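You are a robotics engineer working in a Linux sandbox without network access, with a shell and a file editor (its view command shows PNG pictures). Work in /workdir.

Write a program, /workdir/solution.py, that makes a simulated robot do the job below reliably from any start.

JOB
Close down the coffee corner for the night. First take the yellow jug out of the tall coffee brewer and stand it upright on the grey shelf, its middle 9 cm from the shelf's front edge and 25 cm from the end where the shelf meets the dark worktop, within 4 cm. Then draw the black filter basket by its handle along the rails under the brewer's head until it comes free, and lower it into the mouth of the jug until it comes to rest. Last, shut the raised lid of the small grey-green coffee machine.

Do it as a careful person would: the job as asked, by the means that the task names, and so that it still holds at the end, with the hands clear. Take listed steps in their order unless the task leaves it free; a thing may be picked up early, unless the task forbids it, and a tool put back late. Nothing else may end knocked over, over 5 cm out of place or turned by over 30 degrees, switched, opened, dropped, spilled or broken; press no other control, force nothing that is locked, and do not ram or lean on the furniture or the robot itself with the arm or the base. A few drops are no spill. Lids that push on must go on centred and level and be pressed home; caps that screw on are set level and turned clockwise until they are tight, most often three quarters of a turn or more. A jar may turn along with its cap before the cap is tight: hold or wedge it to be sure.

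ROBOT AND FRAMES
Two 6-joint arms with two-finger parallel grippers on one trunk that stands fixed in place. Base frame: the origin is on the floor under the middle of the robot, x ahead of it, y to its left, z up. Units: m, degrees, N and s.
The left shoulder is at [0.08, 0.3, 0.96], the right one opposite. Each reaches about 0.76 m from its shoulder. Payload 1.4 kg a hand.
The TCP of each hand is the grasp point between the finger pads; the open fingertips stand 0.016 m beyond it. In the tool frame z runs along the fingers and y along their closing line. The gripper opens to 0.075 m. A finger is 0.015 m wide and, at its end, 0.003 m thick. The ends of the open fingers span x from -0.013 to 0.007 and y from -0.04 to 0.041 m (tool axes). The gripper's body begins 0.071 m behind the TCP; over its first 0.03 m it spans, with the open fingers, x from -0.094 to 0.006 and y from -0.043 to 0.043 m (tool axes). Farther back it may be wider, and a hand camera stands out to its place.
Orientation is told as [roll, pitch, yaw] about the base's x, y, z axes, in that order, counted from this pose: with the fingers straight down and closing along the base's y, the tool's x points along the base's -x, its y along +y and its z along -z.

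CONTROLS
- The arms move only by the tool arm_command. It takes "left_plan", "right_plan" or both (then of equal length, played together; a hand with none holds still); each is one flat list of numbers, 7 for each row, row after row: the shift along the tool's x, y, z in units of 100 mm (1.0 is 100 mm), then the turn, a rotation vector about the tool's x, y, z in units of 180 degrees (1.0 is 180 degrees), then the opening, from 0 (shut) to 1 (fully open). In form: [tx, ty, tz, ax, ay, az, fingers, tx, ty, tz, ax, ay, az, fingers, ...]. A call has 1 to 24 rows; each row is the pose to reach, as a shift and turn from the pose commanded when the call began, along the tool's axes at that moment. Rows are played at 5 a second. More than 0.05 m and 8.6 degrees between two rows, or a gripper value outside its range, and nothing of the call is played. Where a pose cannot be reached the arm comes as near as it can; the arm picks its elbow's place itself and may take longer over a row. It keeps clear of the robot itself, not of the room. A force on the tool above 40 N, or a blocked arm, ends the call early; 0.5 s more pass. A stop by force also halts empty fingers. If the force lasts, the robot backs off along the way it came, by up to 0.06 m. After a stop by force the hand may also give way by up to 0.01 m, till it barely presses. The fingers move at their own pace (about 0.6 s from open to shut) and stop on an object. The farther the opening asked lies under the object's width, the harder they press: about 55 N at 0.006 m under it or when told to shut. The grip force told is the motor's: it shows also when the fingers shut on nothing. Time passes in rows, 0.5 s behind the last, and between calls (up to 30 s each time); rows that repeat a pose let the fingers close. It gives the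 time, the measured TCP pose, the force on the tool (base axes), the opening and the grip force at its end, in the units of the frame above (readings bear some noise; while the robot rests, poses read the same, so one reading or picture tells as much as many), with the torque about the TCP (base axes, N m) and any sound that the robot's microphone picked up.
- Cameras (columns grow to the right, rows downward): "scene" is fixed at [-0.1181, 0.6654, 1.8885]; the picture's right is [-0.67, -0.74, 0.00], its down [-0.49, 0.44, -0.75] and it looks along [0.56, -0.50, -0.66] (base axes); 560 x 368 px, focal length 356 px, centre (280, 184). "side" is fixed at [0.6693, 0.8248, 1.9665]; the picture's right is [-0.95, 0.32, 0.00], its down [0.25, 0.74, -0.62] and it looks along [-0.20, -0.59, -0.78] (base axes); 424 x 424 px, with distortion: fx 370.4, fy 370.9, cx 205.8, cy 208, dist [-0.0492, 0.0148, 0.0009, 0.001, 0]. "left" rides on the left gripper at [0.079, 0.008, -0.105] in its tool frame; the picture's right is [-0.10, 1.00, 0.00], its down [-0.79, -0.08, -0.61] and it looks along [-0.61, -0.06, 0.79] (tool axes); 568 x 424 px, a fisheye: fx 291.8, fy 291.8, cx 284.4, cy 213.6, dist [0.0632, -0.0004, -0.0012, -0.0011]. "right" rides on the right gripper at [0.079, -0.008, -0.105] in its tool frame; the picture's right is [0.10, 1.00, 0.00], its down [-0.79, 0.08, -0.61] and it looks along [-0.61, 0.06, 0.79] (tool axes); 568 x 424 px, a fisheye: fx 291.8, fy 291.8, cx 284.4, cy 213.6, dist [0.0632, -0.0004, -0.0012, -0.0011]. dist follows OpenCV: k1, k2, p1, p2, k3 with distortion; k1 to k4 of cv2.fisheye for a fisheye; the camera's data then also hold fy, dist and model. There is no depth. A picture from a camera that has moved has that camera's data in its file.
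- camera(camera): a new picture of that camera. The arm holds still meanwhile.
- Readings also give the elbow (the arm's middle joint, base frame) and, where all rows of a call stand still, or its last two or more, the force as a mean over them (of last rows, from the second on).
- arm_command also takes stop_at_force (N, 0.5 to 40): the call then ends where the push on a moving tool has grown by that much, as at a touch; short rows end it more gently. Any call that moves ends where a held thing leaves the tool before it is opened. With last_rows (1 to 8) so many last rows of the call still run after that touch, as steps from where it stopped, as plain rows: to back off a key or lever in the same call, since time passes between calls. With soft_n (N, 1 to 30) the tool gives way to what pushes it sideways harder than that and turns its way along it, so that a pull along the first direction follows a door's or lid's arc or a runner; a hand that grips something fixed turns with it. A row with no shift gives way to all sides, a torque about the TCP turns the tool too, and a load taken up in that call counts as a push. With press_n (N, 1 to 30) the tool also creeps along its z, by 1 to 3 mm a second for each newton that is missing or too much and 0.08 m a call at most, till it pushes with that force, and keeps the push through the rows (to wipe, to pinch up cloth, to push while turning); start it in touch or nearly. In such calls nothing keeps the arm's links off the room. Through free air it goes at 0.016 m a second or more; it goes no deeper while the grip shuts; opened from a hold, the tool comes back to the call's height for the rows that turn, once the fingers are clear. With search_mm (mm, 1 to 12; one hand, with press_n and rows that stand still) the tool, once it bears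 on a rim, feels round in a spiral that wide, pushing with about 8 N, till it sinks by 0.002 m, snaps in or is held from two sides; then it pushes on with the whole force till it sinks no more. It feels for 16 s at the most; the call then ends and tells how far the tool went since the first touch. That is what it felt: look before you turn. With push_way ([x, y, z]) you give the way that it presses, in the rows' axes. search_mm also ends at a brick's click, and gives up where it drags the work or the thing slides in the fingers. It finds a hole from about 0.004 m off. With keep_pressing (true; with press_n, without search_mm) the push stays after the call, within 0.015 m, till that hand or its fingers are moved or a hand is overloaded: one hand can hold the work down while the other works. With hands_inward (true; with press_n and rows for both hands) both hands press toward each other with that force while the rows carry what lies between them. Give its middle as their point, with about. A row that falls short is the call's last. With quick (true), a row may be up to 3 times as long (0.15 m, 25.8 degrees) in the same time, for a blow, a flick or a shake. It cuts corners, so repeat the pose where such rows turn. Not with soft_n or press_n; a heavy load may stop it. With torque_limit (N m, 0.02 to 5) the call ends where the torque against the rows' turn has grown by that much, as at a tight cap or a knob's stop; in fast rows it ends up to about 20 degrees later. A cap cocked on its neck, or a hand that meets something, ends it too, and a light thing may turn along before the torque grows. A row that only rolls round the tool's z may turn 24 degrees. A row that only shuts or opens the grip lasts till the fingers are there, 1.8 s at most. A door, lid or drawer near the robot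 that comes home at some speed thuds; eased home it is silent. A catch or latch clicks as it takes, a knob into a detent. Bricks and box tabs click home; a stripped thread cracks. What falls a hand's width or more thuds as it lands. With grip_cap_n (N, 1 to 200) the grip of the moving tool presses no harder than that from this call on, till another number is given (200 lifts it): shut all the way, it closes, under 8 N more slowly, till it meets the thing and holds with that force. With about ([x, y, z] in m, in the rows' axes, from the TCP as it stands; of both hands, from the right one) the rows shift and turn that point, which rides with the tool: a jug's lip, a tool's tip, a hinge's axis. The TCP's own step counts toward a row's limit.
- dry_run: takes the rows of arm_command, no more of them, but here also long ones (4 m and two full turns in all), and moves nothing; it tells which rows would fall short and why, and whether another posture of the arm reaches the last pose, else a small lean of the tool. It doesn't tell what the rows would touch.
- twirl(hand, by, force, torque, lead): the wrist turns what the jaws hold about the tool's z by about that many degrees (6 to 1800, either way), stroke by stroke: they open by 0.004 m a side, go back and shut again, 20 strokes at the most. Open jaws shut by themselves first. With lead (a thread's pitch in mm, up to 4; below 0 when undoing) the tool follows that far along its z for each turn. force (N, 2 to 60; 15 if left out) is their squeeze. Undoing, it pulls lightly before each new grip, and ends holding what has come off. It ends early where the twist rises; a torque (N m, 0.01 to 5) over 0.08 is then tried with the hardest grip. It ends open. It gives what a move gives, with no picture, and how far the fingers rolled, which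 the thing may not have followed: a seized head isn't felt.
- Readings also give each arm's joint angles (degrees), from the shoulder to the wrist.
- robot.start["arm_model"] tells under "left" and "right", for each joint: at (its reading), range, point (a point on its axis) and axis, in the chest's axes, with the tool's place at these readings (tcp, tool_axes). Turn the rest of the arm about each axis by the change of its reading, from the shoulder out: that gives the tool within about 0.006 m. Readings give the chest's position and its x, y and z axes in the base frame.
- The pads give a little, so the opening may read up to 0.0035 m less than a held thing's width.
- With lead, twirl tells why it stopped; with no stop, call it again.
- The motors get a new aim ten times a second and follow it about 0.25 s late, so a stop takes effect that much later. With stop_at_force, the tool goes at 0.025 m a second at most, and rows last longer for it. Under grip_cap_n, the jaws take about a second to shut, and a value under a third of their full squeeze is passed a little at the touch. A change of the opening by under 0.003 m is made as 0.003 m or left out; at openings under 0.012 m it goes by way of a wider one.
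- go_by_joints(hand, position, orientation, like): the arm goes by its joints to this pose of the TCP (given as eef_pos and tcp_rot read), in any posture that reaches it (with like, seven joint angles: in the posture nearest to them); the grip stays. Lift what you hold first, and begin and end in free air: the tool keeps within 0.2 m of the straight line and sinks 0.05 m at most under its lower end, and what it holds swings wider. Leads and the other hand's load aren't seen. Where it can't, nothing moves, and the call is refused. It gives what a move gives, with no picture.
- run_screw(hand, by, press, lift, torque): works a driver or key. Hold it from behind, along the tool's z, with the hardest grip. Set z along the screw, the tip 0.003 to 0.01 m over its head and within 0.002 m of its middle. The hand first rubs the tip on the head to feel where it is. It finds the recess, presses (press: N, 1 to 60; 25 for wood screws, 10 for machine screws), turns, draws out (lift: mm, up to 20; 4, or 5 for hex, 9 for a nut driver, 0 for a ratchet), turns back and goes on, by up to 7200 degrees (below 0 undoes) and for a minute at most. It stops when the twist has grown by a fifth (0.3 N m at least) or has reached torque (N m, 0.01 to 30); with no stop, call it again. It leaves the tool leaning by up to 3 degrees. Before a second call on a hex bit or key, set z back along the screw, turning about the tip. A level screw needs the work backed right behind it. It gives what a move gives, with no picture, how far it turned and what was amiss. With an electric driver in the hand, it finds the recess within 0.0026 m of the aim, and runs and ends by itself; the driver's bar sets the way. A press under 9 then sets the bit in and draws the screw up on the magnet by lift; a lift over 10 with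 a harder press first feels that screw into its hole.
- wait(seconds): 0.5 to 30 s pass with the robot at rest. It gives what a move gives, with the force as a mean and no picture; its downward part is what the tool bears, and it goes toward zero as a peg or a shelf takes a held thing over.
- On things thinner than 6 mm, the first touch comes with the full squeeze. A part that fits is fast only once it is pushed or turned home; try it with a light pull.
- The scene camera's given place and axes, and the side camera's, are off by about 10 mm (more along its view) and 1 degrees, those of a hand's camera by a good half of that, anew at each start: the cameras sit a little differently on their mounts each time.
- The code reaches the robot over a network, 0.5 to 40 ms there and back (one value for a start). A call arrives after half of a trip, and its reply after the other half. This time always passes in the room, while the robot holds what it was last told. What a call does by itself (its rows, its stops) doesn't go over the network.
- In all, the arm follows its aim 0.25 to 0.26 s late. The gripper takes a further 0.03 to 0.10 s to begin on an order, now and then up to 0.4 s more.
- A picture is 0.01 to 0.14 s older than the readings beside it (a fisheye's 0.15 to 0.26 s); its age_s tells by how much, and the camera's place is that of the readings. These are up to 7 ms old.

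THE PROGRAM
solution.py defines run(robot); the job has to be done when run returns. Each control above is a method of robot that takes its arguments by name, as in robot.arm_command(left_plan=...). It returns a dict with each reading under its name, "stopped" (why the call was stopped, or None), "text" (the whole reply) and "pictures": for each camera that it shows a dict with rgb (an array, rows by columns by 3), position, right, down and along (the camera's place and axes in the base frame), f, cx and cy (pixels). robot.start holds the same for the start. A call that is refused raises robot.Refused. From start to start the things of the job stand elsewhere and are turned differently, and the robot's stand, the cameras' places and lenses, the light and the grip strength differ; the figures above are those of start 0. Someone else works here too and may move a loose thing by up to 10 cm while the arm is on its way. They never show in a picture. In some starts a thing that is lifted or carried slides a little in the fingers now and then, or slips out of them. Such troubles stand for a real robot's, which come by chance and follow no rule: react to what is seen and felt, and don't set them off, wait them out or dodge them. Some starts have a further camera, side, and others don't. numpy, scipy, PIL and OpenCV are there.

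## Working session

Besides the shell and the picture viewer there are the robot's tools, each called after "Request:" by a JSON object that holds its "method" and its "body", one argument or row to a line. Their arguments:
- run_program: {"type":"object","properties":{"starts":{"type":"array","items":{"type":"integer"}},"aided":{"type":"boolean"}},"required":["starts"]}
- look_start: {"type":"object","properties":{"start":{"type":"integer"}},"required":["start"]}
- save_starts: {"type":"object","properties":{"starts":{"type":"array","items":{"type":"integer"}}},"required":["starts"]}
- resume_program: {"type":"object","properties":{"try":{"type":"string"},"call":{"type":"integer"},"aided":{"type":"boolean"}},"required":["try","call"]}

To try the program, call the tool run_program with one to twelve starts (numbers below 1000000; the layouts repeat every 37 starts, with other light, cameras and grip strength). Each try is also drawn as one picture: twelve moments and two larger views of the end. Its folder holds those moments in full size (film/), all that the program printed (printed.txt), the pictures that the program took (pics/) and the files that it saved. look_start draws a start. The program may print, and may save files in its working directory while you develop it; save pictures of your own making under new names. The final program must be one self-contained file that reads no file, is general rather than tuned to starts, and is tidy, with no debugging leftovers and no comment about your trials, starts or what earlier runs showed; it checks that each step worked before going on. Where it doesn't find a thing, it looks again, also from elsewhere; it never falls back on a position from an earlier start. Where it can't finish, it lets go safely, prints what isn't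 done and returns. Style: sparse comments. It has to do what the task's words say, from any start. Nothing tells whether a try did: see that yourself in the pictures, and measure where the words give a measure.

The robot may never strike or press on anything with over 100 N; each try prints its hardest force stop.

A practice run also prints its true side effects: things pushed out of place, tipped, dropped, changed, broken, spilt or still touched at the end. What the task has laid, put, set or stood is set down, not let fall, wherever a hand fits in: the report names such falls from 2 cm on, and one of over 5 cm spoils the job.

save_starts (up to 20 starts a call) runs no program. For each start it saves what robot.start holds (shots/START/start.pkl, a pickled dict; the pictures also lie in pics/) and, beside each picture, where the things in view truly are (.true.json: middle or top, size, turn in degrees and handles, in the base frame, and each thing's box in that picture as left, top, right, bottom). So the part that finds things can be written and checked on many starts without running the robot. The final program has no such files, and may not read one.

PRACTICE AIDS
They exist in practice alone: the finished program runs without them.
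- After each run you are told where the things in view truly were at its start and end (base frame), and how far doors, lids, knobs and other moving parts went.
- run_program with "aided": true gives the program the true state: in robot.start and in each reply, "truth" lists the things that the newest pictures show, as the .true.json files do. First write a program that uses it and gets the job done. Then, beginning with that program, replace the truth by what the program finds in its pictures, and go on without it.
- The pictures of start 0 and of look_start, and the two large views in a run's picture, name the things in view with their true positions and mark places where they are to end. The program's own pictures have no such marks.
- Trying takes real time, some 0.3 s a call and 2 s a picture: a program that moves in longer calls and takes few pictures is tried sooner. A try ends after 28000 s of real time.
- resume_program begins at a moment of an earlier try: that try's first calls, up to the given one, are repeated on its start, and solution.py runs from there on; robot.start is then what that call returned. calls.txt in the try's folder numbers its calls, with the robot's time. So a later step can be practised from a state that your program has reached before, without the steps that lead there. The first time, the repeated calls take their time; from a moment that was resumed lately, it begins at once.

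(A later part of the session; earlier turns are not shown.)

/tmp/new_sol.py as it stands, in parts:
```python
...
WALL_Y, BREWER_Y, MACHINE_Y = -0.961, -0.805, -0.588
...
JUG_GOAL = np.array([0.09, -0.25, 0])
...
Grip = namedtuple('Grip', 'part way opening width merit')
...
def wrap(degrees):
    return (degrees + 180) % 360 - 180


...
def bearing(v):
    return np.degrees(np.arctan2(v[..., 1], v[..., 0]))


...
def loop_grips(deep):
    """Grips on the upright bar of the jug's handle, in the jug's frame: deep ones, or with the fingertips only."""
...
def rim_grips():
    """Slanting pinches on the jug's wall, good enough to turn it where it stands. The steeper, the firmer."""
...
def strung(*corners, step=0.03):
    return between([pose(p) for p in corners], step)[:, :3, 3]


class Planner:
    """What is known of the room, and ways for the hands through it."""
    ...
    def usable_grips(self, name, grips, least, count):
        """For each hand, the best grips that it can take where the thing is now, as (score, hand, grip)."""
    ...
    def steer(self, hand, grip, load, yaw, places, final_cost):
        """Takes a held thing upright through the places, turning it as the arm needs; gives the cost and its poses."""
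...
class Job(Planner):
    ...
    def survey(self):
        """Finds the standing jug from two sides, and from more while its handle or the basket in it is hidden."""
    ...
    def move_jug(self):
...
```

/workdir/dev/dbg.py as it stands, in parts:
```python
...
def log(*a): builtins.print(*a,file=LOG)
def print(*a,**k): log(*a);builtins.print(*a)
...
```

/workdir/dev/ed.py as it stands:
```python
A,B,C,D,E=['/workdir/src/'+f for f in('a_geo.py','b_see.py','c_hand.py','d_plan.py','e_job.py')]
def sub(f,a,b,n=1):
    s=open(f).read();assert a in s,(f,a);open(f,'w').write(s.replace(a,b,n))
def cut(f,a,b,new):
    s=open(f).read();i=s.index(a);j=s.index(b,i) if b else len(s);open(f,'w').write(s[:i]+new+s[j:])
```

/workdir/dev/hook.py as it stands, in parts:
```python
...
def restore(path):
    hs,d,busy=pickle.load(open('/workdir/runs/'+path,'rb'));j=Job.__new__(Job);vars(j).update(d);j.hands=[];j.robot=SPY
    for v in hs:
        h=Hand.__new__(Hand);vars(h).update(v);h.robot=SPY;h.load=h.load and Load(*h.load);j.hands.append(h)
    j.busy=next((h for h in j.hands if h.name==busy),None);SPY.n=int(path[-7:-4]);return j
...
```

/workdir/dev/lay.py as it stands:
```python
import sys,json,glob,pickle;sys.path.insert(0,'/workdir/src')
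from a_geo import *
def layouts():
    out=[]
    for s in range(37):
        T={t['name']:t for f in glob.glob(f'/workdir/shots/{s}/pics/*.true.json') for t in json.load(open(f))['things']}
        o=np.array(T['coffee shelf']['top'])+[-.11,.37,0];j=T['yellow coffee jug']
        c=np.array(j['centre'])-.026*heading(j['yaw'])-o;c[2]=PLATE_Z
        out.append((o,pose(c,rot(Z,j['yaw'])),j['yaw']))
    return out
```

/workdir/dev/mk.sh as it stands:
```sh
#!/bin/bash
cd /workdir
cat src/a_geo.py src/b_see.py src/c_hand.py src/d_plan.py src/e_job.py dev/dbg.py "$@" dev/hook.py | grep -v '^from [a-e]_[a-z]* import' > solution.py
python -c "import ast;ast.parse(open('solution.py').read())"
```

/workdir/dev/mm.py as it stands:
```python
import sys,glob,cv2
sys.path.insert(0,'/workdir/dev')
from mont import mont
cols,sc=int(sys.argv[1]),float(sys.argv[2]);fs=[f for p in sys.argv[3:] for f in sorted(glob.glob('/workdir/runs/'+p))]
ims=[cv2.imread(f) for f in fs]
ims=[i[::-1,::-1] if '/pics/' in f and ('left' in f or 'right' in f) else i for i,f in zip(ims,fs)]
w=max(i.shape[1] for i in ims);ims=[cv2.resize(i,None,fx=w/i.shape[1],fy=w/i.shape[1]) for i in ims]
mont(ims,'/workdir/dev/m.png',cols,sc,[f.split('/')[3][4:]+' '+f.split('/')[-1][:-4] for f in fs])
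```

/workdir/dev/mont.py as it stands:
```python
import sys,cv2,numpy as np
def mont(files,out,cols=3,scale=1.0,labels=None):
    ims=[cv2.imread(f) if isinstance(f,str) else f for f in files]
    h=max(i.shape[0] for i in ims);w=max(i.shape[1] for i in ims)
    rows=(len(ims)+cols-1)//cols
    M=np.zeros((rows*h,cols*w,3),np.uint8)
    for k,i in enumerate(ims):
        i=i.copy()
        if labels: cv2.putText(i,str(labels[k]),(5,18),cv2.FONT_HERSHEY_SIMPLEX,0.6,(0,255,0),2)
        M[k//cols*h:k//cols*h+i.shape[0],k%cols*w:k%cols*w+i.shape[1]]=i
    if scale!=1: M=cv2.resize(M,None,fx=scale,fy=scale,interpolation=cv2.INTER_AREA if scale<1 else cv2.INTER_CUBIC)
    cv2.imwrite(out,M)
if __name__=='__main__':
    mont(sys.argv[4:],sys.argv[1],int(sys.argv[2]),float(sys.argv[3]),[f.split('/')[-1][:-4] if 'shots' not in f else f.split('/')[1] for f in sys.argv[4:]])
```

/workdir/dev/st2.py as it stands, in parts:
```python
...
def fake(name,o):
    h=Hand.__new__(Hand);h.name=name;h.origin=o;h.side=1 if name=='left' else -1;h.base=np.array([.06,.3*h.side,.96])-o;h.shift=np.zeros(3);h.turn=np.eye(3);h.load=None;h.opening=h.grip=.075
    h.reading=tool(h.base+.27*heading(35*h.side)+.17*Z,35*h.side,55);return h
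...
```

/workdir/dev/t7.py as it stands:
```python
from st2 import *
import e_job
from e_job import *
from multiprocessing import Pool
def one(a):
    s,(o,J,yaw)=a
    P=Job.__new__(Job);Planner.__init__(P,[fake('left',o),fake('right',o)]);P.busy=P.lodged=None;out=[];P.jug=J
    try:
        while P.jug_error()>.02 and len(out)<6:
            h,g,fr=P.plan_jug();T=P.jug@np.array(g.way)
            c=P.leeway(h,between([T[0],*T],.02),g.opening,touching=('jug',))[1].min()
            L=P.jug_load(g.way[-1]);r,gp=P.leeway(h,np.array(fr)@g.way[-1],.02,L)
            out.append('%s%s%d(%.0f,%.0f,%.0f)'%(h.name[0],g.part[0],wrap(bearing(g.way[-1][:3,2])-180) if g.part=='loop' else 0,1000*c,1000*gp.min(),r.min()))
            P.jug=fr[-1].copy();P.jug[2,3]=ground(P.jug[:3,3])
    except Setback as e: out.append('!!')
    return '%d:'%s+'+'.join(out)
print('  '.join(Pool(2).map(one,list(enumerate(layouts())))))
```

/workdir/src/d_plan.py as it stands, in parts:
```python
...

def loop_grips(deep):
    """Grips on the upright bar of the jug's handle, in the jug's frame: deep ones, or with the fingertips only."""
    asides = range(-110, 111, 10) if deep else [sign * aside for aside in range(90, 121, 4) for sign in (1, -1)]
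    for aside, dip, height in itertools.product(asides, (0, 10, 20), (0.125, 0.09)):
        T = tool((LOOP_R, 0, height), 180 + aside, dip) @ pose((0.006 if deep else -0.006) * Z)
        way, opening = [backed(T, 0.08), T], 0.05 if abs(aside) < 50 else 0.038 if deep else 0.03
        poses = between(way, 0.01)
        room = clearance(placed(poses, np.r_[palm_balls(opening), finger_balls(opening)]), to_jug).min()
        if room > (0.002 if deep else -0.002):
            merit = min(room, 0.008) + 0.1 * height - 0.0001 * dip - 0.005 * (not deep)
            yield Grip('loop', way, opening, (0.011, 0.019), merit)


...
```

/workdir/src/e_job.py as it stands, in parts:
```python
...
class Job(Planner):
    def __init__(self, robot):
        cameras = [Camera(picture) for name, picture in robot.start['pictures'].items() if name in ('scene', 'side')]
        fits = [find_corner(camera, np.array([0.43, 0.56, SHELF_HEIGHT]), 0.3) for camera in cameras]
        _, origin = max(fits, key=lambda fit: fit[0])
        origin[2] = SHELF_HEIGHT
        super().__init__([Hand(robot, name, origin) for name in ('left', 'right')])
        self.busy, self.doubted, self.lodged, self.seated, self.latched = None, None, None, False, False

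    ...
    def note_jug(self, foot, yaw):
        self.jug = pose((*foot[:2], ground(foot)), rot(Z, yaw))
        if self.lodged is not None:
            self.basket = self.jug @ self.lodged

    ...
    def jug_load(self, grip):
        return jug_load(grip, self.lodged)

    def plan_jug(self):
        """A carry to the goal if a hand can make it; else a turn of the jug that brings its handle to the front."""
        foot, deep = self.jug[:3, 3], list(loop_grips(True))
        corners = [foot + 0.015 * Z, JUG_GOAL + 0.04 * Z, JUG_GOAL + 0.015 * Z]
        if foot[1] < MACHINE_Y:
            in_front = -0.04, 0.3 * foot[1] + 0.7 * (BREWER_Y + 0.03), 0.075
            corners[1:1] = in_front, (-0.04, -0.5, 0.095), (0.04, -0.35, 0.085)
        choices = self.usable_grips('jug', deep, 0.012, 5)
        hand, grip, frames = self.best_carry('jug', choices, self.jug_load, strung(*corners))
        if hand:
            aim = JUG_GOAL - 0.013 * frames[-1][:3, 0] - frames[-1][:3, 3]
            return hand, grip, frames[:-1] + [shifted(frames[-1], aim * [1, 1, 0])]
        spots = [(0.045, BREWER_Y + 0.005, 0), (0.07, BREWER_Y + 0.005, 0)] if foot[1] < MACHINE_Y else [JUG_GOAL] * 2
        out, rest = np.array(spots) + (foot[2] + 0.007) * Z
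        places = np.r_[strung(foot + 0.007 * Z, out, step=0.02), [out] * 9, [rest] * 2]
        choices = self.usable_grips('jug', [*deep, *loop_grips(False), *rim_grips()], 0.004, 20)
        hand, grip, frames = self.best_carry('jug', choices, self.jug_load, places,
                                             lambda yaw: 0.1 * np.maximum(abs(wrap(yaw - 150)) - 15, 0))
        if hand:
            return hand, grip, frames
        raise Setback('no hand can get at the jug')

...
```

View /workdir/runs/039_start248/film.png

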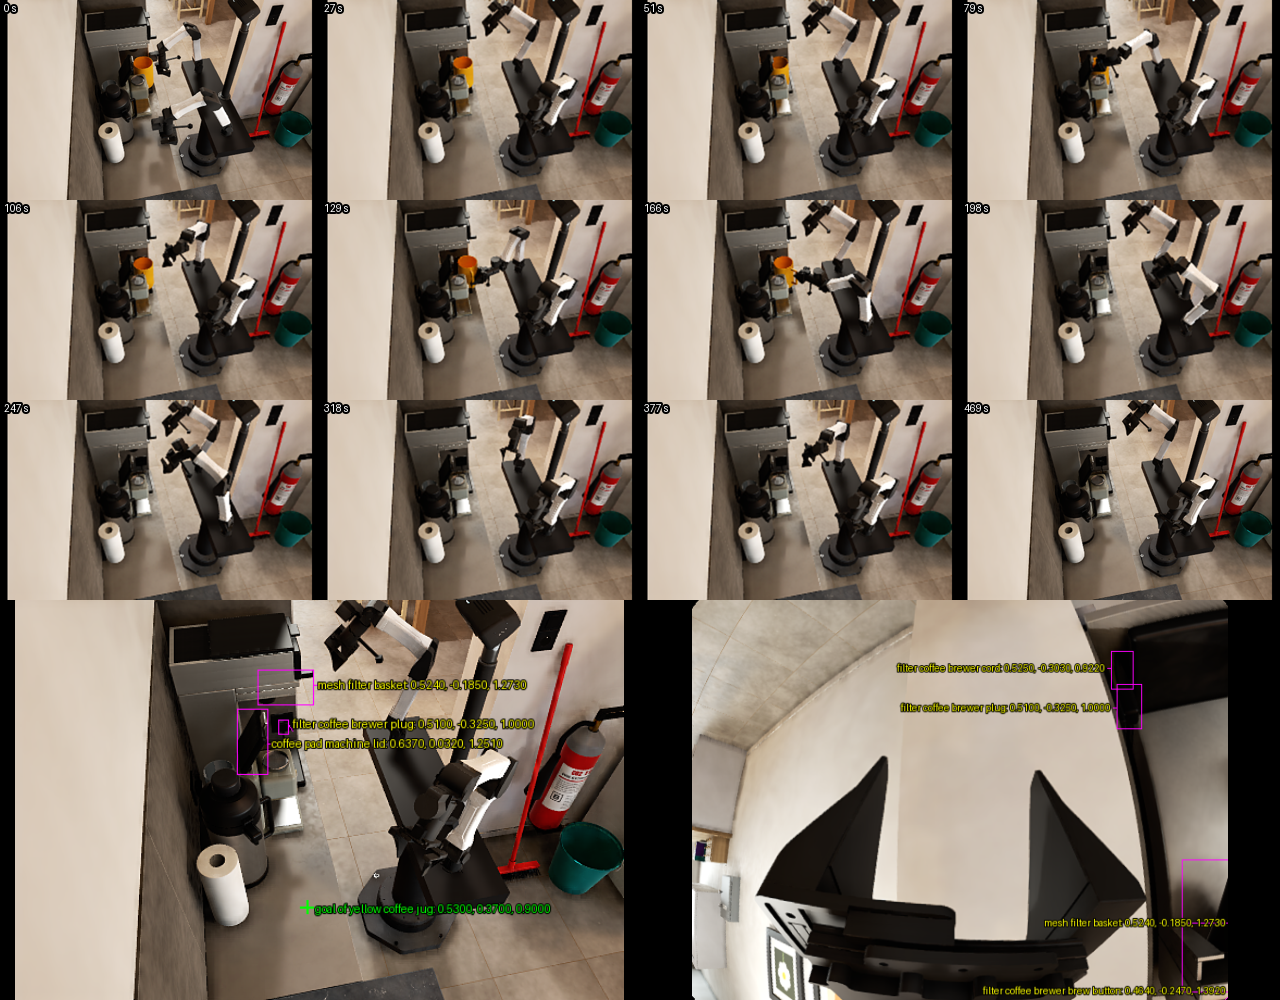

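```bash
cd /workdir; python dev/mm.py 3 0.5 '039_start248/v090_jug.jpg' '039_start248/v092_jug.jpg' '039_start248/v094_jug.jpg'; grep -h "fit jug" -B0 runs/039_start248/log.txt | sed -n 1,5p >/dev/null; sed -n 60,166p runs/039_start248/log.txt | cut -c1-200 | grep -v trim
```

```text
25   fit jug 0.79 [ 0.103 -0.801  0.029] yaw 4.5 tilt 0.0 toward -82 | was [ 0.103 -0.801  0.029] | 
25   fit jug 0.71 [ 0.102 -0.799  0.029] yaw 3.8 tilt 0.0 toward 87 | was [ 0.103 -0.801  0.029] | 
SURVEY [ 0.103 -0.801] 4 
-- move_jug t 54.7
PLAN right rim az,dip [-25.5  20. ] roll 0.0 G [0.038 0.049 0.184] -> yaw 88
-- park t 54.7
26 err [-3.2 -0.4 -2.8] 0.6 left p [-0.16  -0.177  0.247] az,dip [33.7 50.5] lag [-3.2 -0.4 -2.8] F [-1.6, -3.1, -5.8] open 0.075 0.0
27 err [-0.5 -4.2  1.5] 0.6 right p [ 0.06  -0.717  0.254] az,dip [-26.   19.7] lag [-0.5 -4.2  1.5] F [3.5, 3.6, 3.5] open 0.036 0.1
28 align right 0.55 shift [ -1.6  -5.3 -14.8] turn [-3.6  4.4  0.9]
28   fit jug 0.77 [ 0.104 -0.803  0.029] yaw 10.4 tilt 0.1 toward -6 | was [ 0.103 -0.801  0.028] | 
-- grasp t 65.0
29 err [ 0.6  1.1 -3.7] 0.3 right p [ 0.053 -0.718  0.249] az,dip [-19.9  20. ] lag [ 0.6  1.1 -3.7] F [-0.4, 1.8, 0.2] open 0.036 0.1
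32 err [-3.3 -2.  -0.4] 0.5 right p [ 0.102 -0.74   0.229] az,dip [-20.1  20. ] lag [-3.3 -2.  -0.4] F [-2.4, -1.9, -1.9] open 0.036 0.0
35 err [-2.  -0.5  5.5] 0.6 right p [ 0.13  -0.748  0.218] az,dip [-19.6  19.6] lag [-2.  -0.5  5.5] F [-2.3, 0.0, 0.8] open 0.036 0.1
38 grip 0.000 right p [ 0.133 -0.748  0.21 ] az,dip [-19.8  20. ] lag [-0.3 -0.7  1.1] F [-0.2, 1.2, 1.4] open 0.0101 54.9
39   fit jug 0.98 [ 0.102 -0.8    0.03 ] yaw 9.4 tilt 0.5 toward 9 | was [ 0.104 -0.804  0.027] | 
39   fit jug 0.98 [ 0.102 -0.8    0.03 ] yaw 9.1 tilt 0.4 toward 9 | was [ 0.104 -0.804  0.027] | 
39   fit jug 0.99 [ 0.102 -0.8    0.03 ] yaw 8.5 tilt 0.4 toward 10 | was [ 0.104 -0.804  0.027] | 
40 err [-0.5  1.  -3.6] 1.0 right p [ 0.132 -0.749  0.212] az,dip [-19.6  19.9] lag [  1.    4.9 -21.2] F [3.5, 4.1, -0.1] open 0.01 54.6
41   fit jug 0.98 [ 0.103 -0.801  0.031] yaw 9.9 tilt 0.2 toward -52 | was [ 0.103 -0.808  0.029] | 
41   fit jug 0.98 [ 0.103 -0.801  0.031] yaw 9.6 tilt 0.2 toward -141 | was [ 0.103 -0.808  0.029] | 
41   fit jug 0.98 [ 0.103 -0.801  0.031] yaw 9.1 tilt 0.2 toward -129 | was [ 0.103 -0.808  0.029] | 
42 err [-1.3 -1.2 -3.6] 1.8 right p [ 0.068 -0.747  0.212] az,dip [-15.7  20.7] lag [ -0.6   2.6 -19.2] F [2.1, 3.6, 0.7] open 0.0094 55.2
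43   fit jug 0.94 [ 0.044 -0.799  0.03 ] yaw 14.9 tilt 0.8 toward -58 | was [ 0.04  -0.812  0.031] | 
43   fit jug 0.98 [ 0.046 -0.799  0.031] yaw 14.5 tilt 0.9 toward -129 | was [ 0.04  -0.812  0.031] | 
43   fit jug 0.98 [ 0.046 -0.799  0.031] yaw 14.1 tilt 1.0 toward -136 | was [ 0.04  -0.812  0.031] | 
44 err [-1.9 -1.1 -1.6] 1.0 right p [ 0.017 -0.748  0.215] az,dip [33.7 21.1] lag [ -2.6  -0.3 -21.5] F [3.6, 2.6, 1.3] open 0.0091 54.9
45   fit jug 0.86 [ 0.039 -0.803  0.032] yaw 64.7 tilt 1.6 toward 25 | was [ 0.048 -0.813  0.035] | 
45   fit jug 0.88 [ 0.041 -0.8    0.033] yaw 64.5 tilt 0.9 toward -30 | was [ 0.048 -0.813  0.035] | 
45   fit jug 0.88 [ 0.042 -0.799  0.033] yaw 64.2 tilt 0.8 toward -55 | was [ 0.048 -0.813  0.035] | 
46 err [-6.2  0.1 -3.9] 1.7 right p [ 0.018 -0.762  0.214] az,dip [56.4 20.6] lag [ -6.1  -0.4 -22.1] F [-4.0, 0.6, -5.1] open 0.0091 54.9
47   fit jug 0.8 [ 0.06  -0.801  0.031] yaw 87.3 tilt 1.1 toward 10 | was [ 0.071 -0.808  0.033] | 
47   fit jug 0.81 [ 0.059 -0.799  0.031] yaw 87.3 tilt 1.6 toward -20 | was [ 0.071 -0.808  0.033] | 
47   fit jug 0.8 [ 0.059 -0.798  0.031] yaw 87.1 tilt 1.7 toward -31 | was [ 0.071 -0.808  0.033] | 
-- set_down t 93.0
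48 err [-6.   0.3  3.2] 1.0 right p [ 0.018 -0.762  0.214] az,dip [56.4 20.6] lag [ -6.2  -0.2 -15. ] F [-1.3, 1.3, -0.1] open 0.0091 54.6
49 err [-5.1  0.3  3. ] 0.9 right p [ 0.019 -0.762  0.214] az,dip [56.6 20.1] lag [-5.1  0.3  3. ] F [-1.5, -1.1, 2.4] open 0.0091 55.6
-- let_go t 96.6
50 grip 0.036 right p [ 0.021 -0.762  0.216] az,dip [56.3 19.5] lag [-3.1  0.6  5.4] F [-0.6, 0.0, 1.0] open 0.0361 0.0
51 err [ 2.5 -0.9 -6.9] 1.1 right p [-0.024 -0.833  0.249] az,dip [56.  20.1] lag [ 2.5 -0.9 -6.9] F [0.2, 1.2, -1.7] open 0.0361 0.0
52 err [ 0.6  0.  -0.8] 0.4 right p [-0.067 -0.873  0.267] az,dip [20.3 41.8] lag [ 0.6  0.  -0.8] F [-1.7, -1.1, -4.6] open 0.075 0.0
53 align right 0.67 shift [ -5.1   0.4 -11.3] turn [-0.9  3.3  1.3]
53   fit jug 0.7 [ 0.072 -0.787  0.029] yaw -0.0 tilt 0.0 toward 155 | was [ 0.058 -0.789  0.028] | 
53   fit jug 0.82 [ 0.072 -0.787  0.029] yaw 78.0 tilt 0.0 toward 157 | was [ 0.07  -0.8    0.028] | 
53   fit jug 0.73 [ 0.072 -0.786  0.029] yaw 28.5 tilt 0.0 toward 88 | was [ 0.072 -0.787  0.029] | 
54 err [-0.5 -1.   0.2] 0.6 right p [-0.068 -0.738  0.24 ] az,dip [-19.6  35.5] lag [-0.5 -1.   0.2] F [-1.6, -3.7, -3.0] open 0.075 0.0
55 align right 0.66 shift [ -3.3  -6.7 -10.7] turn [-3.4  3.5  1.2]
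55   fit jug 0.78 [ 0.072 -0.786  0.029] yaw -0.0 tilt 0.0 toward -88 | was [ 0.07  -0.783  0.028] | 
55   fit jug 0.81 [ 0.072 -0.786  0.029] yaw 30.0 tilt 0.0 toward -89 | was [ 0.072 -0.786  0.028] | 
55   fit jug 0.84 [ 0.071 -0.787  0.029] yaw 77.9 tilt 0.0 toward 128 | was [ 0.072 -0.786  0.029] | 
55   fit jug 0.67 [ 0.072 -0.787  0.029] yaw 76.7 tilt 0.1 toward 77 | was [ 0.072 -0.786  0.029] | 
SURVEY [ 0.072 -0.787] 78 
-- move_jug t 106.3
PLAN right loop az,dip [0. 0.] roll 0.0 G [0.108 0.006 0.09 ] -> yaw 135
56 err [-0.9  3.7  3.5] 0.7 right p [ 0.007 -0.676  0.122] az,dip [-0.2 -0.5] lag [-0.9  3.7  3.5] F [-0.4, 1.4, 1.7] open 0.0304 0.0
57 align right 0.58 shift [  6.7   0.4 -16. ] turn [-5.   2.3  0.8]
57   fit jug 0.57 [ 0.071 -0.785  0.028] yaw 75.6 tilt 0.1 toward -92 | was [ 0.072 -0.787  0.028] | 
-- grasp t 111.3
58 err [ 0.6  2.8 -5.4] 0.7 right p [ 0.013 -0.673  0.113] az,dip [-2.3  0.1] lag [ 0.6  2.8 -5.4] F [2.3, 1.8, -2.3] open 0.0304 0.1
61 err [-2.9 -2.2  1.5] 0.7 right p [ 0.09  -0.682  0.119] az,dip [-2.8 -0.3] lag [-2.9 -2.2  1.5] F [-3.5, -2.3, -0.3] open 0.0304 0.1
63 grip 0.000 right p [ 0.093 -0.679  0.118] az,dip [-2.2  0.2] lag [-2.3 -1.5  1.6] F [-3.5, -1.5, -0.3] open 0.0156 54.3
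64   fit jug 0.64 [ 0.082 -0.785  0.033] yaw 77.3 tilt 1.7 toward 173 | was [ 0.072 -0.785  0.029] | 
64   fit jug 0.71 [ 0.086 -0.786  0.034] yaw 79.2 tilt 3.3 toward 166 | was [ 0.072 -0.785  0.029] | 
64   fit jug 0.72 [ 0.088 -0.787  0.034] yaw 80.1 tilt 3.8 toward 166 | was [ 0.072 -0.785  0.029] | 
65 err [ 1.7 -0.4  0.7] 1.3 right p [ 0.091 -0.681  0.121] az,dip [-4.9  3. ] lag [  0.9   0.5 -13.5] F [0.8, -0.7, -4.7] open 0.0156 55.2
66   fit jug 0.58 [ 0.067 -0.784  0.035] yaw 74.6 tilt 2.3 toward -7 | was [ 0.061 -0.786  0.033] | 
66   fit jug 0.66 [ 0.074 -0.787  0.037] yaw 76.4 tilt 0.8 toward 92 | was [ 0.061 -0.786  0.033] | 
66   fit jug 0.66 [ 0.076 -0.788  0.037] yaw 77.5 tilt 1.2 toward 123 | was [ 0.061 -0.786  0.033] | 
67 err [2.1 2.9 1.4] 0.8 right p [ 0.043 -0.691  0.122] az,dip [6.7 3.3] lag [  0.6   3.1 -13.2] F [2.4, 3.6, -1.0] open 0.0156 54.8
68   fit jug 0.53 [ 0.04  -0.797  0.037] yaw 86.4 tilt 2.7 toward 3 | was [ 0.034 -0.8    0.034] | 
68   fit jug 0.52 [ 0.042 -0.797  0.035] yaw 87.3 tilt 2.2 toward 6 | was [ 0.034 -0.8    0.034] | 
68   fit jug 0.57 [ 0.048 -0.798  0.035] yaw 89.2 tilt 0.7 toward 39 | was [ 0.034 -0.8    0.034] | 
69 err [ 3.   2.1 -0.1] 0.6 right p [ 0.026 -0.695  0.121] az,dip [17.9  0.8] lag [  1.3   1.8 -16.4] F [3.0, 3.6, -1.5] open 0.0156 54.8
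70   fit jug 0.52 [ 0.045 -0.799  0.034] yaw 97.6 tilt 1.7 toward 18 | was [ 0.042 -0.803  0.033] | 
70   fit jug 0.52 [ 0.046 -0.799  0.034] yaw 97.9 tilt 1.7 toward 17 | was [ 0.042 -0.803  0.033] | 
70   fit jug 0.52 [ 0.052 -0.799  0.034] yaw 103.5 tilt 3.4 toward 10 | was [ 0.042 -0.803  0.033] | 
71 err [-1.5  0.3  0.5] 0.7 right p [-0.011 -0.73   0.123] az,dip [54.8 -0.3] lag [ -4.5   0.9 -16.4] F [-4.0, 0.0, -0.9] open 0.0156 54.9
72   fit jug 0.68 [ 0.068 -0.801  0.036] yaw 134.0 tilt 1.4 toward -154 | was [ 0.068 -0.806  0.035] | 
72   fit jug 0.67 [ 0.069 -0.801  0.038] yaw 134.3 tilt 1.6 toward -152 | was [ 0.068 -0.806  0.035] | 
72   fit jug 0.67 [ 0.069 -0.801  0.038] yaw 134.4 tilt 1.6 toward -152 | was [ 0.068 -0.806  0.035] | 
-- set_down t 132.5
73 err [-0.5 -0.5  5.1] 1.1 right p [-0.009 -0.73   0.121] az,dip [55.2  0.6] lag [ -3.9  -0.  -11.7] F [-3.7, 0.1, -3.0] open 0.0156 54.8
74 err [-0.4  0.3  3.8] 1.0 right p [-0.009 -0.729  0.119] az,dip [55.4  0.5] lag [-0.4  0.3  3.8] F [-2.8, -0.2, 1.8] open 0.0156 54.8
-- let_go t 136.2
75 grip 0.030 right p [-0.009 -0.729  0.12 ] az,dip [55.5  0.5] lag [-0.8  0.8  4.3] F [0.9, -0.6, -0.6] open 0.0296 0.1
76 err [ 2.5  1.  -1. ] 0.5 right p [-0.052 -0.793  0.12 ] az,dip [55.2  0.8] lag [ 2.5  1.  -1. ] F [3.6, 1.4, 0.6] open 0.0296 0.0
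77 err [ 1.9  0.8 -0.1] 0.4 right p [-0.066 -0.873  0.268] az,dip [20.1 41.6] lag [ 1.9  0.8 -0.1] F [-2.8, -0.8, -4.5] open 0.075 0.0
78 align right 0.62 shift [ -5.2   1.  -11.1] turn [-0.7  3.2  1.4]
78   fit jug 0.76 [ 0.07  -0.797  0.029] yaw -0.0 tilt 0.0 toward 133 | was [ 0.058 -0.801  0.028] | 
78   fit jug 0.76 [ 0.073 -0.797  0.028] yaw 135.7 tilt 0.1 toward 127 | was [ 0.07  -0.8    0.028] | 
78   fit jug 0.76 [ 0.073 -0.796  0.028] yaw 135.9 tilt 0.1 toward 128 | was [ 0.073 -0.797  0.028] | 
79 err [-0.7 -2.6  0.2] 0.5 right p [-0.069 -0.739  0.24 ] az,dip [-19.6  35.3] lag [-0.7 -2.6  0.2] F [-2.4, -4.3, -3.0] open 0.075 0.0
80 align right 0.71 shift [ -3.1  -6.9 -10.7] turn [-3.3  3.5  1.2]
80   fit jug 0.62 [ 0.042 -0.78   0.03 ] yaw -0.0 tilt 0.1 toward 110 | was [ 0.046 -0.777  0.028] | 
80   fit jug 0.85 [ 0.071 -0.798  0.029] yaw 134.1 tilt 0.0 toward 67 | was [ 0.073 -0.796  0.028] | 
80   fit jug 0.76 [ 0.073 -0.797  0.028] yaw 135.8 tilt 0.1 toward 125 | was [ 0.07  -0.798  0.028] | 
80   fit jug 0.86 [ 0.07  -0.798  0.029] yaw 134.1 tilt 0.0 toward 52 | was [ 0.07  -0.798  0.028] | 
SURVEY [ 0.07  -0.798] 135 
```

View /workdir/dev/m.png

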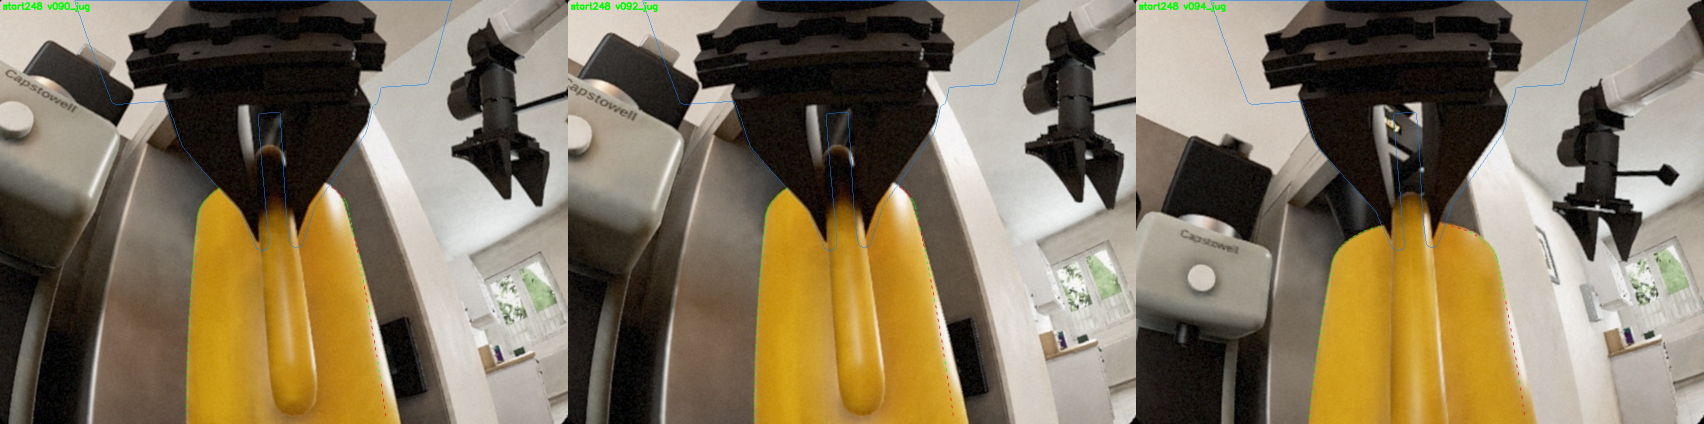

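```bash
cd /workdir; cat > dev/t16.py <<'E'
import re,glob,numpy as np
def vec(s): return np.array([float(x) for x in s.split()])
n=0
for f in sorted(glob.glob('runs/0[2-9]*_start*/log.txt')):
    plan=None;held=False;rows=[];out=[]
    for l in open(f):
        m=re.match(r'PLAN (\w+) (loop|rim) az,dip \[(.*?)\].*G \[(.*?)\]',l)
        if m: plan=m.groups();rows=[]
        if l.startswith('SURVEY'): yaw=float(re.search(r'\] (-?\d+)',l).group(1))
        if 'grip 0.000' in l and plan: held=True;n+=1
        m=re.match(r'(\d+)\s+fit jug ([\d.]+) \[(.*?)\] yaw (\S+) tilt (\S+).*was \[(.*?)\]',l)
        if m and held:
            rows.append((int(m[1]),float(m[2]),1000*(vec(m[3])[2]-vec(m[6])[2]),float(m[5]),vec(m[3])))
        if held and ('let_go' in l or 'left the tool' in l):
            best={}
            for r in rows:
                if r[0] not in best or r[1]>best[r[0]][1]+.04: best[r[0]]=r
            if any(abs(r[2])>9 or r[3]>7 for r in best.values()) or 'left the tool' in l:
                aside=(vec(plan[2])[0]-yaw-180+180)%360-180
                print(f.split('/')[1],plan[0],plan[1],'aside %.0f'%aside,'h',vec(plan[3])[2],'LOST' if 'left the tool' in l else '',[(r[0],round(r[2]),round(r[3])) for r in best.values()])
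            held=False;plan=None
print(n)
E
python dev/t16.py; grep -l "left the tool" runs/*/printed.txt
```

```text
021_start18 right rim aside 120 h 0.187  [(23, 1, 2), (26, -3, 1), (28, -9, 3), (30, -4, 2), (32, -4, 4)]
021_start18 left loop aside 0 h 0.125  [(75, 4, 2), (79, 1, 0), (81, 1, 3), (84, -12, 11), (86, 2, 4)]
021_start21 right loop aside -60 h 0.124  [(115, 2, 1), (117, -2, 3), (119, -11, 7)]
022_start18 left loop aside -0 h 0.125  [(75, 5, 1), (79, 2, 1), (81, 2, 2), (84, -15, 9), (86, -2, 6)]
022_start18 left loop aside 0 h 0.125  [(186, 1, 2), (189, -13, 7), (191, -24, 8)]
023_start21 right loop aside -70 h 0.124  [(21, 4, 3), (25, 0, 1), (27, -1, 2), (30, -5, 9), (32, 1, 4)]
024_start1 right rim aside 150 h 0.184 LOST [(26, -1, 1), (28, -3, 1)]
024_start18 left loop aside 0 h 0.125  [(75, 7, 2), (78, 1, 1), (80, 1, 3), (83, -9, 9), (85, 0, 3)]
025_start116 left loop aside 70 h 0.09  [(52, -1, 0), (54, 1, 2), (56, -7, 4), (59, -10, 7), (61, 1, 2)]
025_start118 left loop aside 50 h 0.125  [(106, 0, 1), (108, -13, 3), (110, -3, 4), (112, -1, 2)]
025_start122 right loop aside -50 h 0.125  [(20, 0, 2), (24, 0, 0), (26, 0, 2), (29, -6, 8), (31, 2, 3)]
031_start116 left loop aside 50 h 0.125  [(52, 1, 1), (56, 2, 0), (58, -2, 8), (61, 1, 3), (63, 2, 2)]
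031_start118 left loop aside 60 h 0.125  [(53, 4, 1), (58, 2, 2), (60, -9, 5), (63, -2, 3), (65, -1, 3)]
032_start127 left loop aside -40 h 0.125  [(23, 0, 1), (25, 0, 2), (27, 1, 3), (30, -17, 14), (32, -3, 3)]
032_start140 left loop aside 10 h 0.125  [(75, 8, 1), (77, 1, 1), (79, -13, 3), (82, -4, 14), (84, 6, 17)]
032_start143 right loop aside -70 h 0.125  [(20, 0, 1), (23, 0, 2), (25, -6, 8), (28, -7, 10), (30, 1, 2)]
035_start140 left loop aside 0 h 0.125  [(87, 5, 2), (89, 1, 2), (91, 0, 5), (93, -1, 4), (95, -1, 4), (97, 1, 2), (99, 1, 7)]
035_start163 right loop aside -110 h 0.125  [(20, -7, 2), (22, -20, 6), (24, -2, 3), (26, 0, 0), (28, 1, 1)]
035_start163 right loop aside -60 h 0.124  [(44, 2, 2), (46, 0, 4), (48, -2, 2), (50, 0, 5), (52, -4, 8), (54, 1, 3), (56, 1, 3)]
035_start166 right rim aside 120 h 0.187  [(25, 1, 1), (27, -1, 0), (29, -2, 10), (31, 1, 1), (34, -1, 3)]
035_start166 left loop aside 10 h 0.125  [(77, 3, 2), (79, 1, 1), (81, 1, 4), (83, 0, 3), (85, -4, 3), (87, -1, 9), (89, 3, 3)]
035_start182 left loop aside 40 h 0.125  [(86, 4, 2), (88, 0, 1), (90, 1, 8), (92, 7, 7), (94, 0, 3), (96, -15, 4), (98, -6, 5)]
038_start162 right loop aside -50 h 0.124  [(44, -1, 1), (46, -1, 3), (48, -18, 13), (50, -19, 4), (52, -18, 2), (54, -20, 7), (56, -21, 3), (58, -21, 3), (60, -20, 4)]
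038_start162 right loop aside -50 h 0.124  [(76, -3, 2), (78, -3, 4), (80, -7, 9), (82, -9, 5), (84, -8, 3), (86, -9, 3), (88, -9, 1), (90, -9, 6)]
039_start248 left loop aside 0 h 0.125 LOST [(90, 3, 3), (92, 3, 2), (94, -44, 13)]
120
runs/024_start1/printed.txt
runs/039_start248/printed.txt
```

```bash
cd /workdir/dev; cat > t17.py <<'E'
from st2 import *
from e_job import *
from multiprocessing import Pool
def one(a):
    dx,dy=a;o=np.array([.44+dx,.67+dy,.9]);out=[f'== {dx} {dy}']
    P=Job.__new__(Job);Planner.__init__(P,[fake('left',o),fake('right',o)]);P.busy=P.lodged=None
    deep=list(loop_grips(True));side={id(g):round(wrap(bearing(g.way[-1][:3,2])-180)) for g in deep}
    for yaw in range(60,300,15):
        P.note_jug(np.array([.07,-.8,0]),yaw);foot=P.jug[:3,3]
        corners=[foot+.015*Z,(-0.04, 0.3 * foot[1] + 0.7 * (BREWER_Y + 0.03), 0.075),(-0.04, -0.5, 0.095), (0.04, -0.35, 0.085),JUG_GOAL+.04*Z,JUG_GOAL+.015*Z]
        res={}
        for sc,h,g in P.usable_grips('jug',deep,.012,999):
            k=(h.name[0],side[id(g)])
            if k in res or k[1]%20: continue
            c,fr=P.steer(h,g,P.jug_load(g.way[-1]),yaw,strung(*corners),np.zeros_like)
            if fr: res[k]=c-200*sc
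        out.append(f'{yaw:4} '+' '.join('%s%d:%.0f'%(*k,v) for k,v in sorted(res.items())))
    return '\n'.join(out)
print('\n'.join(Pool(2).map(one,[(0,0),(0,-.05),(0,-.1),(0,-.15),(-.05,-.15),(0,-.2)],1)))
E
time python t17.py
```

```text
== 0 0
  60 
  75 l100:-8
  90 l60:-8 l80:-9 l100:-8
 105 l20:-9 l40:-10 l60:-10 l80:-9
 120 l-20:-9 l0:-9 l20:-10 l40:-10 l60:-9 l80:-8
 135 l-40:-9 l-20:-9 l0:-9 l20:-10 l40:-10 l60:-8
 150 l-60:-9 l-40:-9 l-20:-9 l0:-10 l20:-10 l40:-9
 165 l-80:-9 l-60:-9 l-40:-9 l-20:-10 l0:-9 l20:-9
 180 l-100:-8 l-80:-9 l-60:-9 l-40:-9 l-20:-9 l0:-9 r0:-7
 195 l-100:-9 l-80:-10 l-60:-9 l-40:-9 l-20:-9
 210 l-100:-9 l-80:-9 l-60:-10 l-40:-9
 225 l-100:-9 l-80:-10 l-60:-10 r0:-7
 240 l-100:-9 l-80:-10 l-60:-9
 255 l-100:-9 l-80:-8
 270 
 285 
== 0 -0.05
  60 
  75 l100:-8
  90 l60:-8 l80:-9 l100:-8
 105 l20:-9 l40:-10 l60:-10 l80:-9 r60:-8
 120 l-20:-9 l0:-9 l20:-10 l40:-10 l60:-9 r40:-7 r60:-8
 135 l-40:-9 l-20:-9 l0:-9 l20:-10 l40:-9 l60:-8 r20:-8 r40:-9 r60:-8
 150 l-60:-9 l-40:-9 l-20:-9 l0:-9 l20:-10 l40:-8 r0:-7 r20:-8 r40:-9
 165 l-80:-9 l-60:-9 l-40:-9 l-20:-9 l0:-10 l20:-9 r0:-8 r20:-9 r40:-9 r60:-7
 180 l-100:-9 l-80:-9 l-60:-9 l-40:-9 l-20:-10 l0:-9 r-20:-8 r0:-9 r20:-9 r40:-9
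 195 l-100:-9 l-80:-9 l-60:-9 l-40:-10 l-20:-9 r-40:-7 r-20:-9 r0:-9 r20:-9 r40:-7
 210 l-100:-9 l-80:-10 l-60:-10 l-40:-9 r-40:-9 r-20:-9 r0:-9 r20:-8
 225 l-100:-9 l-80:-10 l-60:-10 r-60:-7 r-40:-9 r-20:-9 r0:-9
 240 l-100:-9 l-80:-9 r-40:-8
 255 
 270 
 285 
== 0 -0.1
  60 
  75 l100:-8
  90 l60:-8 l80:-9 l100:-7 r60:-7 r80:-9
 105 l20:-9 l40:-10 l60:-10 l80:-9 r40:-8 r60:-9 r80:-9
 120 l-20:-9 l0:-9 l20:-10 l40:-10 l60:-9 r40:-9 r60:-9 r80:-9
 135 l-40:-9 l-20:-9 l0:-9 l20:-10 l40:-9 r20:-9 r40:-9 r60:-9 r80:-9
 150 l-60:-9 l-40:-9 l-20:-9 l0:-9 l20:-9 r0:-9 r20:-9 r40:-9 r60:-9 r80:-9
 165 l-80:-9 l-60:-9 l-40:-9 l-20:-9 l0:-9 r-20:-8 r0:-9 r20:-9 r40:-9 r60:-9 r80:-7
 180 l-100:-9 l-80:-9 l-60:-9 l-40:-9 l-20:-9 l0:-8 r-40:-8 r-20:-9 r0:-9 r20:-9 r40:-9 r60:-8
 195 l-100:-9 l-80:-9 l-60:-10 l-40:-9 l-20:-9 r-40:-9 r-20:-9 r0:-9 r20:-9 r40:-8
 210 l-100:-9 l-80:-10 l-60:-10 l-40:-8 r-80:-7 r-60:-9 r-40:-9 r-20:-9 r0:-9 r20:-9
 225 l-100:-9 l-80:-9 r-80:-9 r-60:-9 r-40:-9 r-20:-9 r0:-9
 240 l-100:-7 r-80:-9 r-60:-9 r-40:-8
 255 r-80:-8
 270 
 285 
== 0 -0.15
  60 
  75 l100:-8 r100:-8
  90 l60:-8 l80:-9 l100:-7 r60:-7 r80:-9 r100:-8
 105 l20:-10 l40:-10 l60:-10 l80:-9 r40:-9 r60:-9 r80:-9 r100:-9
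 120 l-20:-9 l0:-9 l20:-9 l40:-10 l60:-9 r20:-8 r40:-9 r60:-9 r80:-9 r100:-9
 135 l-40:-9 l-20:-9 l0:-9 l20:-10 l40:-9 r20:-9 r40:-9 r60:-9 r80:-9 r100:-8
 150 l-60:-9 l-40:-9 l-20:-9 l0:-10 l20:-9 r0:-9 r20:-9 r40:-9 r60:-9 r80:-9
 165 l-80:-9 l-60:-9 l-40:-9 l-20:-9 l0:-9 r-20:-9 r0:-9 r20:-9 r40:-9 r60:-9
 180 l-100:-9 l-80:-9 l-60:-9 l-40:-9 l-20:-9 r-40:-9 r-20:-9 r0:-9 r20:-9 r40:-9
 195 l-100:-9 l-80:-10 l-60:-9 l-40:-9 r-60:-8 r-40:-9 r-20:-9 r0:-9 r20:-9
 210 l-100:-9 l-80:-9 r-80:-8 r-60:-9 r-40:-9 r-20:-9 r0:-9 r20:-7
 225 r-80:-9 r-60:-9 r-40:-9 r-20:-9 r0:-8
 240 r-100:-9 r-80:-9 r-60:-9 r-40:-9
 255 r-100:-8 r-80:-8
 270 
 285 
== -0.05 -0.15
  60 
  75 l100:-8 r100:-8
  90 l60:-8 l80:-8 r60:-7 r80:-9 r100:-7
 105 l20:-9 l40:-9 l60:-10 l80:-8 r40:-8 r60:-9 r80:-9 r100:-8
 120 l-20:-9 l0:-9 l20:-9 l40:-10 l60:-9 r40:-9 r60:-9 r80:-9 r100:-8
 135 l-40:-9 l-20:-9 l0:-9 l20:-9 l40:-9 r20:-9 r40:-9 r60:-9 r80:-9
 150 l-60:-9 l-40:-9 l-20:-9 l0:-9 l20:-9 r0:-9 r20:-9 r40:-9 r60:-9 r80:-8
 165 l-80:-9 l-60:-9 l-40:-9 l-20:-9 l0:-9 r-20:-8 r0:-9 r20:-9 r40:-9 r60:-8
 180 l-100:-9 l-80:-9 l-60:-9 l-40:-9 l-20:-9 r-40:-7 r-20:-9 r0:-9 r20:-9 r40:-9
 195 l-100:-9 l-80:-9 l-60:-9 l-40:-9 r-60:-8 r-40:-9 r-20:-9 r0:-9 r20:-9
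 210 l-100:-9 l-80:-9 l-60:-9 r-80:-8 r-60:-9 r-40:-9 r-20:-9 r0:-9
 225 l-100:-8 r-80:-9 r-60:-9 r-40:-9 r-20:-9
 240 r-100:-8 r-80:-9 r-60:-9 r-40:-8
 255 r-100:-8 r-80:-8
 270 
 285 
== 0 -0.2
  60 
  75 r100:-8
  90 l60:-8 l80:-9 r60:-8 r80:-9 r100:-8
 105 l20:-9 l40:-10 l60:-10 r40:-9 r60:-10 r80:-9 r100:-9
 120 l-20:-9 l0:-9 l20:-10 l40:-10 l60:-8 r20:-9 r40:-9 r60:-9 r80:-9 r100:-9
 135 l-40:-9 l-20:-9 l0:-10 l20:-10 l40:-9 r0:-9 r20:-9 r40:-9 r60:-9 r80:-9
 150 l-60:-9 l-40:-9 l-20:-9 l0:-9 l20:-9 r-20:-8 r0:-9 r20:-9 r40:-9 r60:-9 r80:-8
 165 l-80:-9 l-60:-9 l-40:-9 l-20:-9 l0:-8 r-20:-9 r0:-9 r20:-9 r40:-9 r60:-8
 180 l-80:-9 l-60:-9 l-40:-9 r-40:-9 r-20:-9 r0:-9 r20:-9 r40:-9
 195 l-80:-8 l-60:-8 r-60:-9 r-40:-9 r-20:-9 r0:-9 r20:-9
 210 r-80:-9 r-60:-9 r-40:-9 r-20:-9 r0:-9
 225 r-100:-8 r-80:-9 r-60:-9 r-40:-9 r-20:-9
 240 r-100:-9 r-80:-9 r-60:-9 r-40:-8
 255 r-100:-8 r-80:-9
 270 
 285 
real	0m24.393s
user	0m45.898s
sys	0m1.638s
```

```bash
cd /workdir; ls runs/039_start248/state*; cat dev/p8.py; ls dev/p*.py; cat dev/p5.py | head -30; cd dev; python - <<'E'
from ed import *
sub(D,"""            merit = min(room, 0.008) + 0.1 * height - 0.0001 * dip - 0.005 * (not deep)
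""","""            hooked = 0.015 * np.clip((abs(aside) - 30) / 30, 0, 1)  # a finger through the loop holds it best
            merit = min(room, 0.008) + 0.1 * height - 0.0001 * dip + (hooked if deep else -0.005)
""")
E
python t7.py
```

```text
runs/039_start248/state008.pkl
runs/039_start248/state015.pkl
runs/039_start248/state018.pkl
runs/039_start248/state025.pkl
runs/039_start248/state051.pkl
runs/039_start248/state055.pkl
runs/039_start248/state076.pkl
runs/039_start248/state080.pkl
runs/039_start248/state098.pkl
runs/039_start248/state121.pkl
runs/039_start248/state143.pkl
runs/039_start248/state165.pkl
runs/039_start248/state187.pkl
runs/039_start248/state209.pkl
_dj=Job.deliver_jug;_cf=Hand.confirm;TODO=[2,1];N=[0]
def _dj2(s,hand,grip,frames):
    if norm(frames[0][:3,3]-frames[-1][:3,3])>.3 and TODO: N[0]=TODO.pop(0)
    return _dj(s,hand,grip,frames)
def _cf2(h,T):
    if N[0] and h.load and h.held[1,3]>-.5:
        N[0]-=1;print('TEST halt at',h.held[:3,3]);raise Setback('TEST')
    _cf(h,T)
Job.deliver_jug=_dj2;Hand.confirm=_cf2
def _end(s): raise SystemExit
def test(robot):
    job=Job(robot);job.get_bearings()
    Job.move_basket=lambda s:(_ for _ in ()).throw(KeyError())
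    try: persist(job.place_jug_and_basket,8)
    except KeyError: print('TEST END')
dev/p1.py
dev/p2.py
dev/p3.py
dev/p4.py
dev/p5.py
dev/p6.py
dev/p7.py
dev/p8.py
def _lb2(s,hand,grip,turn): raise Setback('TEST')
Job.lower_basket=_lb2
_p=persist
def persist(step,n): return _p(step,3 if n==8 else 1 if n==3 else n)
0:ll90(17,25,31)  1:rr0(21,12,26)+ll70(22,16,27)  2:rr0(13,12,38)+ll90(18,25,32)  3:rl-100(17,30,29)  4:rr0(16,13,30)+rl100(11,23,31)+rl60(55,45,16)  5:rr0(17,10,39)+ll60(16,34,31)  6:rr0(15,11,36)+ll90(19,26,31)  7:rr0(12,11,36)+ll90(19,26,31)  8:rl-100(15,20,27)+ll-80(21,35,25)  9:ll80(18,23,32)  10:rl-80(17,22,16)  11:rl-60(29,44,17)  12:rl-60(55,45,25)  13:rl-90(16,17,21)+ll-80(49,45,32)  14:rl-90(18,17,20)+ll-80(50,45,33)  15:rl-110(17,19,22)+rl-60(21,45,16)  16:ll-70(21,38,32)  17:rr0(15,13,32)+ll80(22,14,28)  18:rr0(9,10,63)+ll100(15,21,33)  19:ll-60(41,33,28)  20:ll-100(17,36,37)  21:rl-70(24,31,36)  22:rr0(19,12,27)+ll60(24,39,33)  23:ll-60(55,42,30)  24:ll100(17,24,26)  25:rr0(24,11,36)+ll100(15,22,31)  26:rr0(22,14,32)+ll80(21,22,26)  27:rr0(33,11,32)+rr0(23,10,29)+rl60(55,45,27)  28:rr0(26,12,28)+rl106(12,24,32)+rl60(55,45,15)  29:rr0(21,15,30)+rl100(14,21,26)  30:rl-60(24,34,31)  31:rl-60(21,28,25)  32:rl-70(52,45,25)  33:ll-60(41,33,29)  34:rr0(17,11,34)+rr0(22,12,32)+ll60(30,45,31)  35:rl-70(21,25,24)  36:ll-60(30,42,29)
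```

```bash
cd /workdir/dev; python - <<'E'
from ed import *
sub(D,"""            hooked = 0.015 * np.clip((abs(aside) - 30) / 30, 0, 1)  # a finger through the loop holds it best
            merit = min(room, 0.008) + 0.1 * height - 0.0001 * dip + (hooked if deep else -0.005)
            yield Grip('loop', way, opening, (0.011, 0.019), merit)
""","""            merit = min(room, 0.008) + 0.1 * height - 0.0001 * dip - 0.005 * (not deep)
            yield Grip('loop', way, opening, (0.011, 0.019), merit + hooked * np.clip(abs(aside) / 30 - 1, 0, 1))
""")
sub(D,'''def loop_grips(deep):
    """Grips on the upright bar of the jug's handle, in the jug's frame: deep ones, or with the fingertips only."""
''','''def loop_grips(deep, hooked=0):
    """Grips on the upright bar of the jug's handle, in the jug's frame: deep ones, or with the fingertips only.

    Those with a finger through the loop, in which the jug cannot swing down, earn the extra merit that is given.
    """
''')
sub(E,"foot, deep = self.jug[:3, 3], list(loop_grips(True))","foot = self.jug[:3, 3]")
sub(E,"self.usable_grips('jug', deep, 0.012, 5)","self.usable_grips('jug', [*loop_grips(True, hooked=0.015)], 0.012, 5)")
sub(E,"[*deep, *loop_grips(False), *rim_grips()]","[*loop_grips(True), *loop_grips(False), *rim_grips()]")
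E
python t7.py
cat > p9.py <<'E'
def test(robot):
    j=restore('039_start248/state080.pkl')
    j.move_jug();j.survey()
E
./mk.sh dev/p9.py
```

```text
0:ll90(17,25,31)  1:rr0(21,12,26)+ll70(22,16,27)  2:rr0(13,12,38)+ll90(18,25,32)  3:rl-100(17,30,29)  4:rr0(16,13,30)+rl106(20,24,32)+rl60(55,45,16)  5:rr0(17,10,39)+ll60(16,34,31)  6:rr0(15,11,36)+ll90(19,26,31)  7:rr0(12,11,36)+ll90(19,26,31)  8:rl-98(24,20,22)+ll-80(25,45,32)  9:ll80(18,23,32)  10:rl-80(17,22,16)  11:rl-60(29,44,17)  12:rl-60(55,45,25)  13:rl-90(16,17,21)+ll-80(49,45,32)  14:rl-90(18,17,20)+ll-80(50,45,33)  15:rl-110(17,19,22)+rl-60(21,45,16)  16:ll-70(21,38,32)  17:rr0(15,13,32)+ll80(22,14,28)  18:rr0(9,10,63)+ll100(15,21,33)  19:ll-60(41,33,28)  20:ll-100(17,36,37)  21:rl-70(24,31,36)  22:rr0(19,12,27)+ll60(24,39,33)  23:ll-60(55,42,30)  24:ll100(17,24,26)  25:rr0(24,11,36)+ll100(15,22,31)  26:rr0(22,14,32)+ll80(21,22,26)  27:rr0(33,11,32)+rr0(23,10,29)+rl60(55,45,27)  28:rr0(26,12,28)+rl106(12,24,32)+rl60(55,45,15)  29:rr0(21,15,30)+rl100(14,21,26)  30:rl-60(24,34,31)  31:rl-60(21,28,25)  32:rl-70(52,45,25)  33:ll-60(41,33,29)  34:rr0(17,11,34)+rr0(22,12,32)+ll60(30,45,31)  35:rl-70(21,25,24)  36:ll-60(30,42,29)
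```

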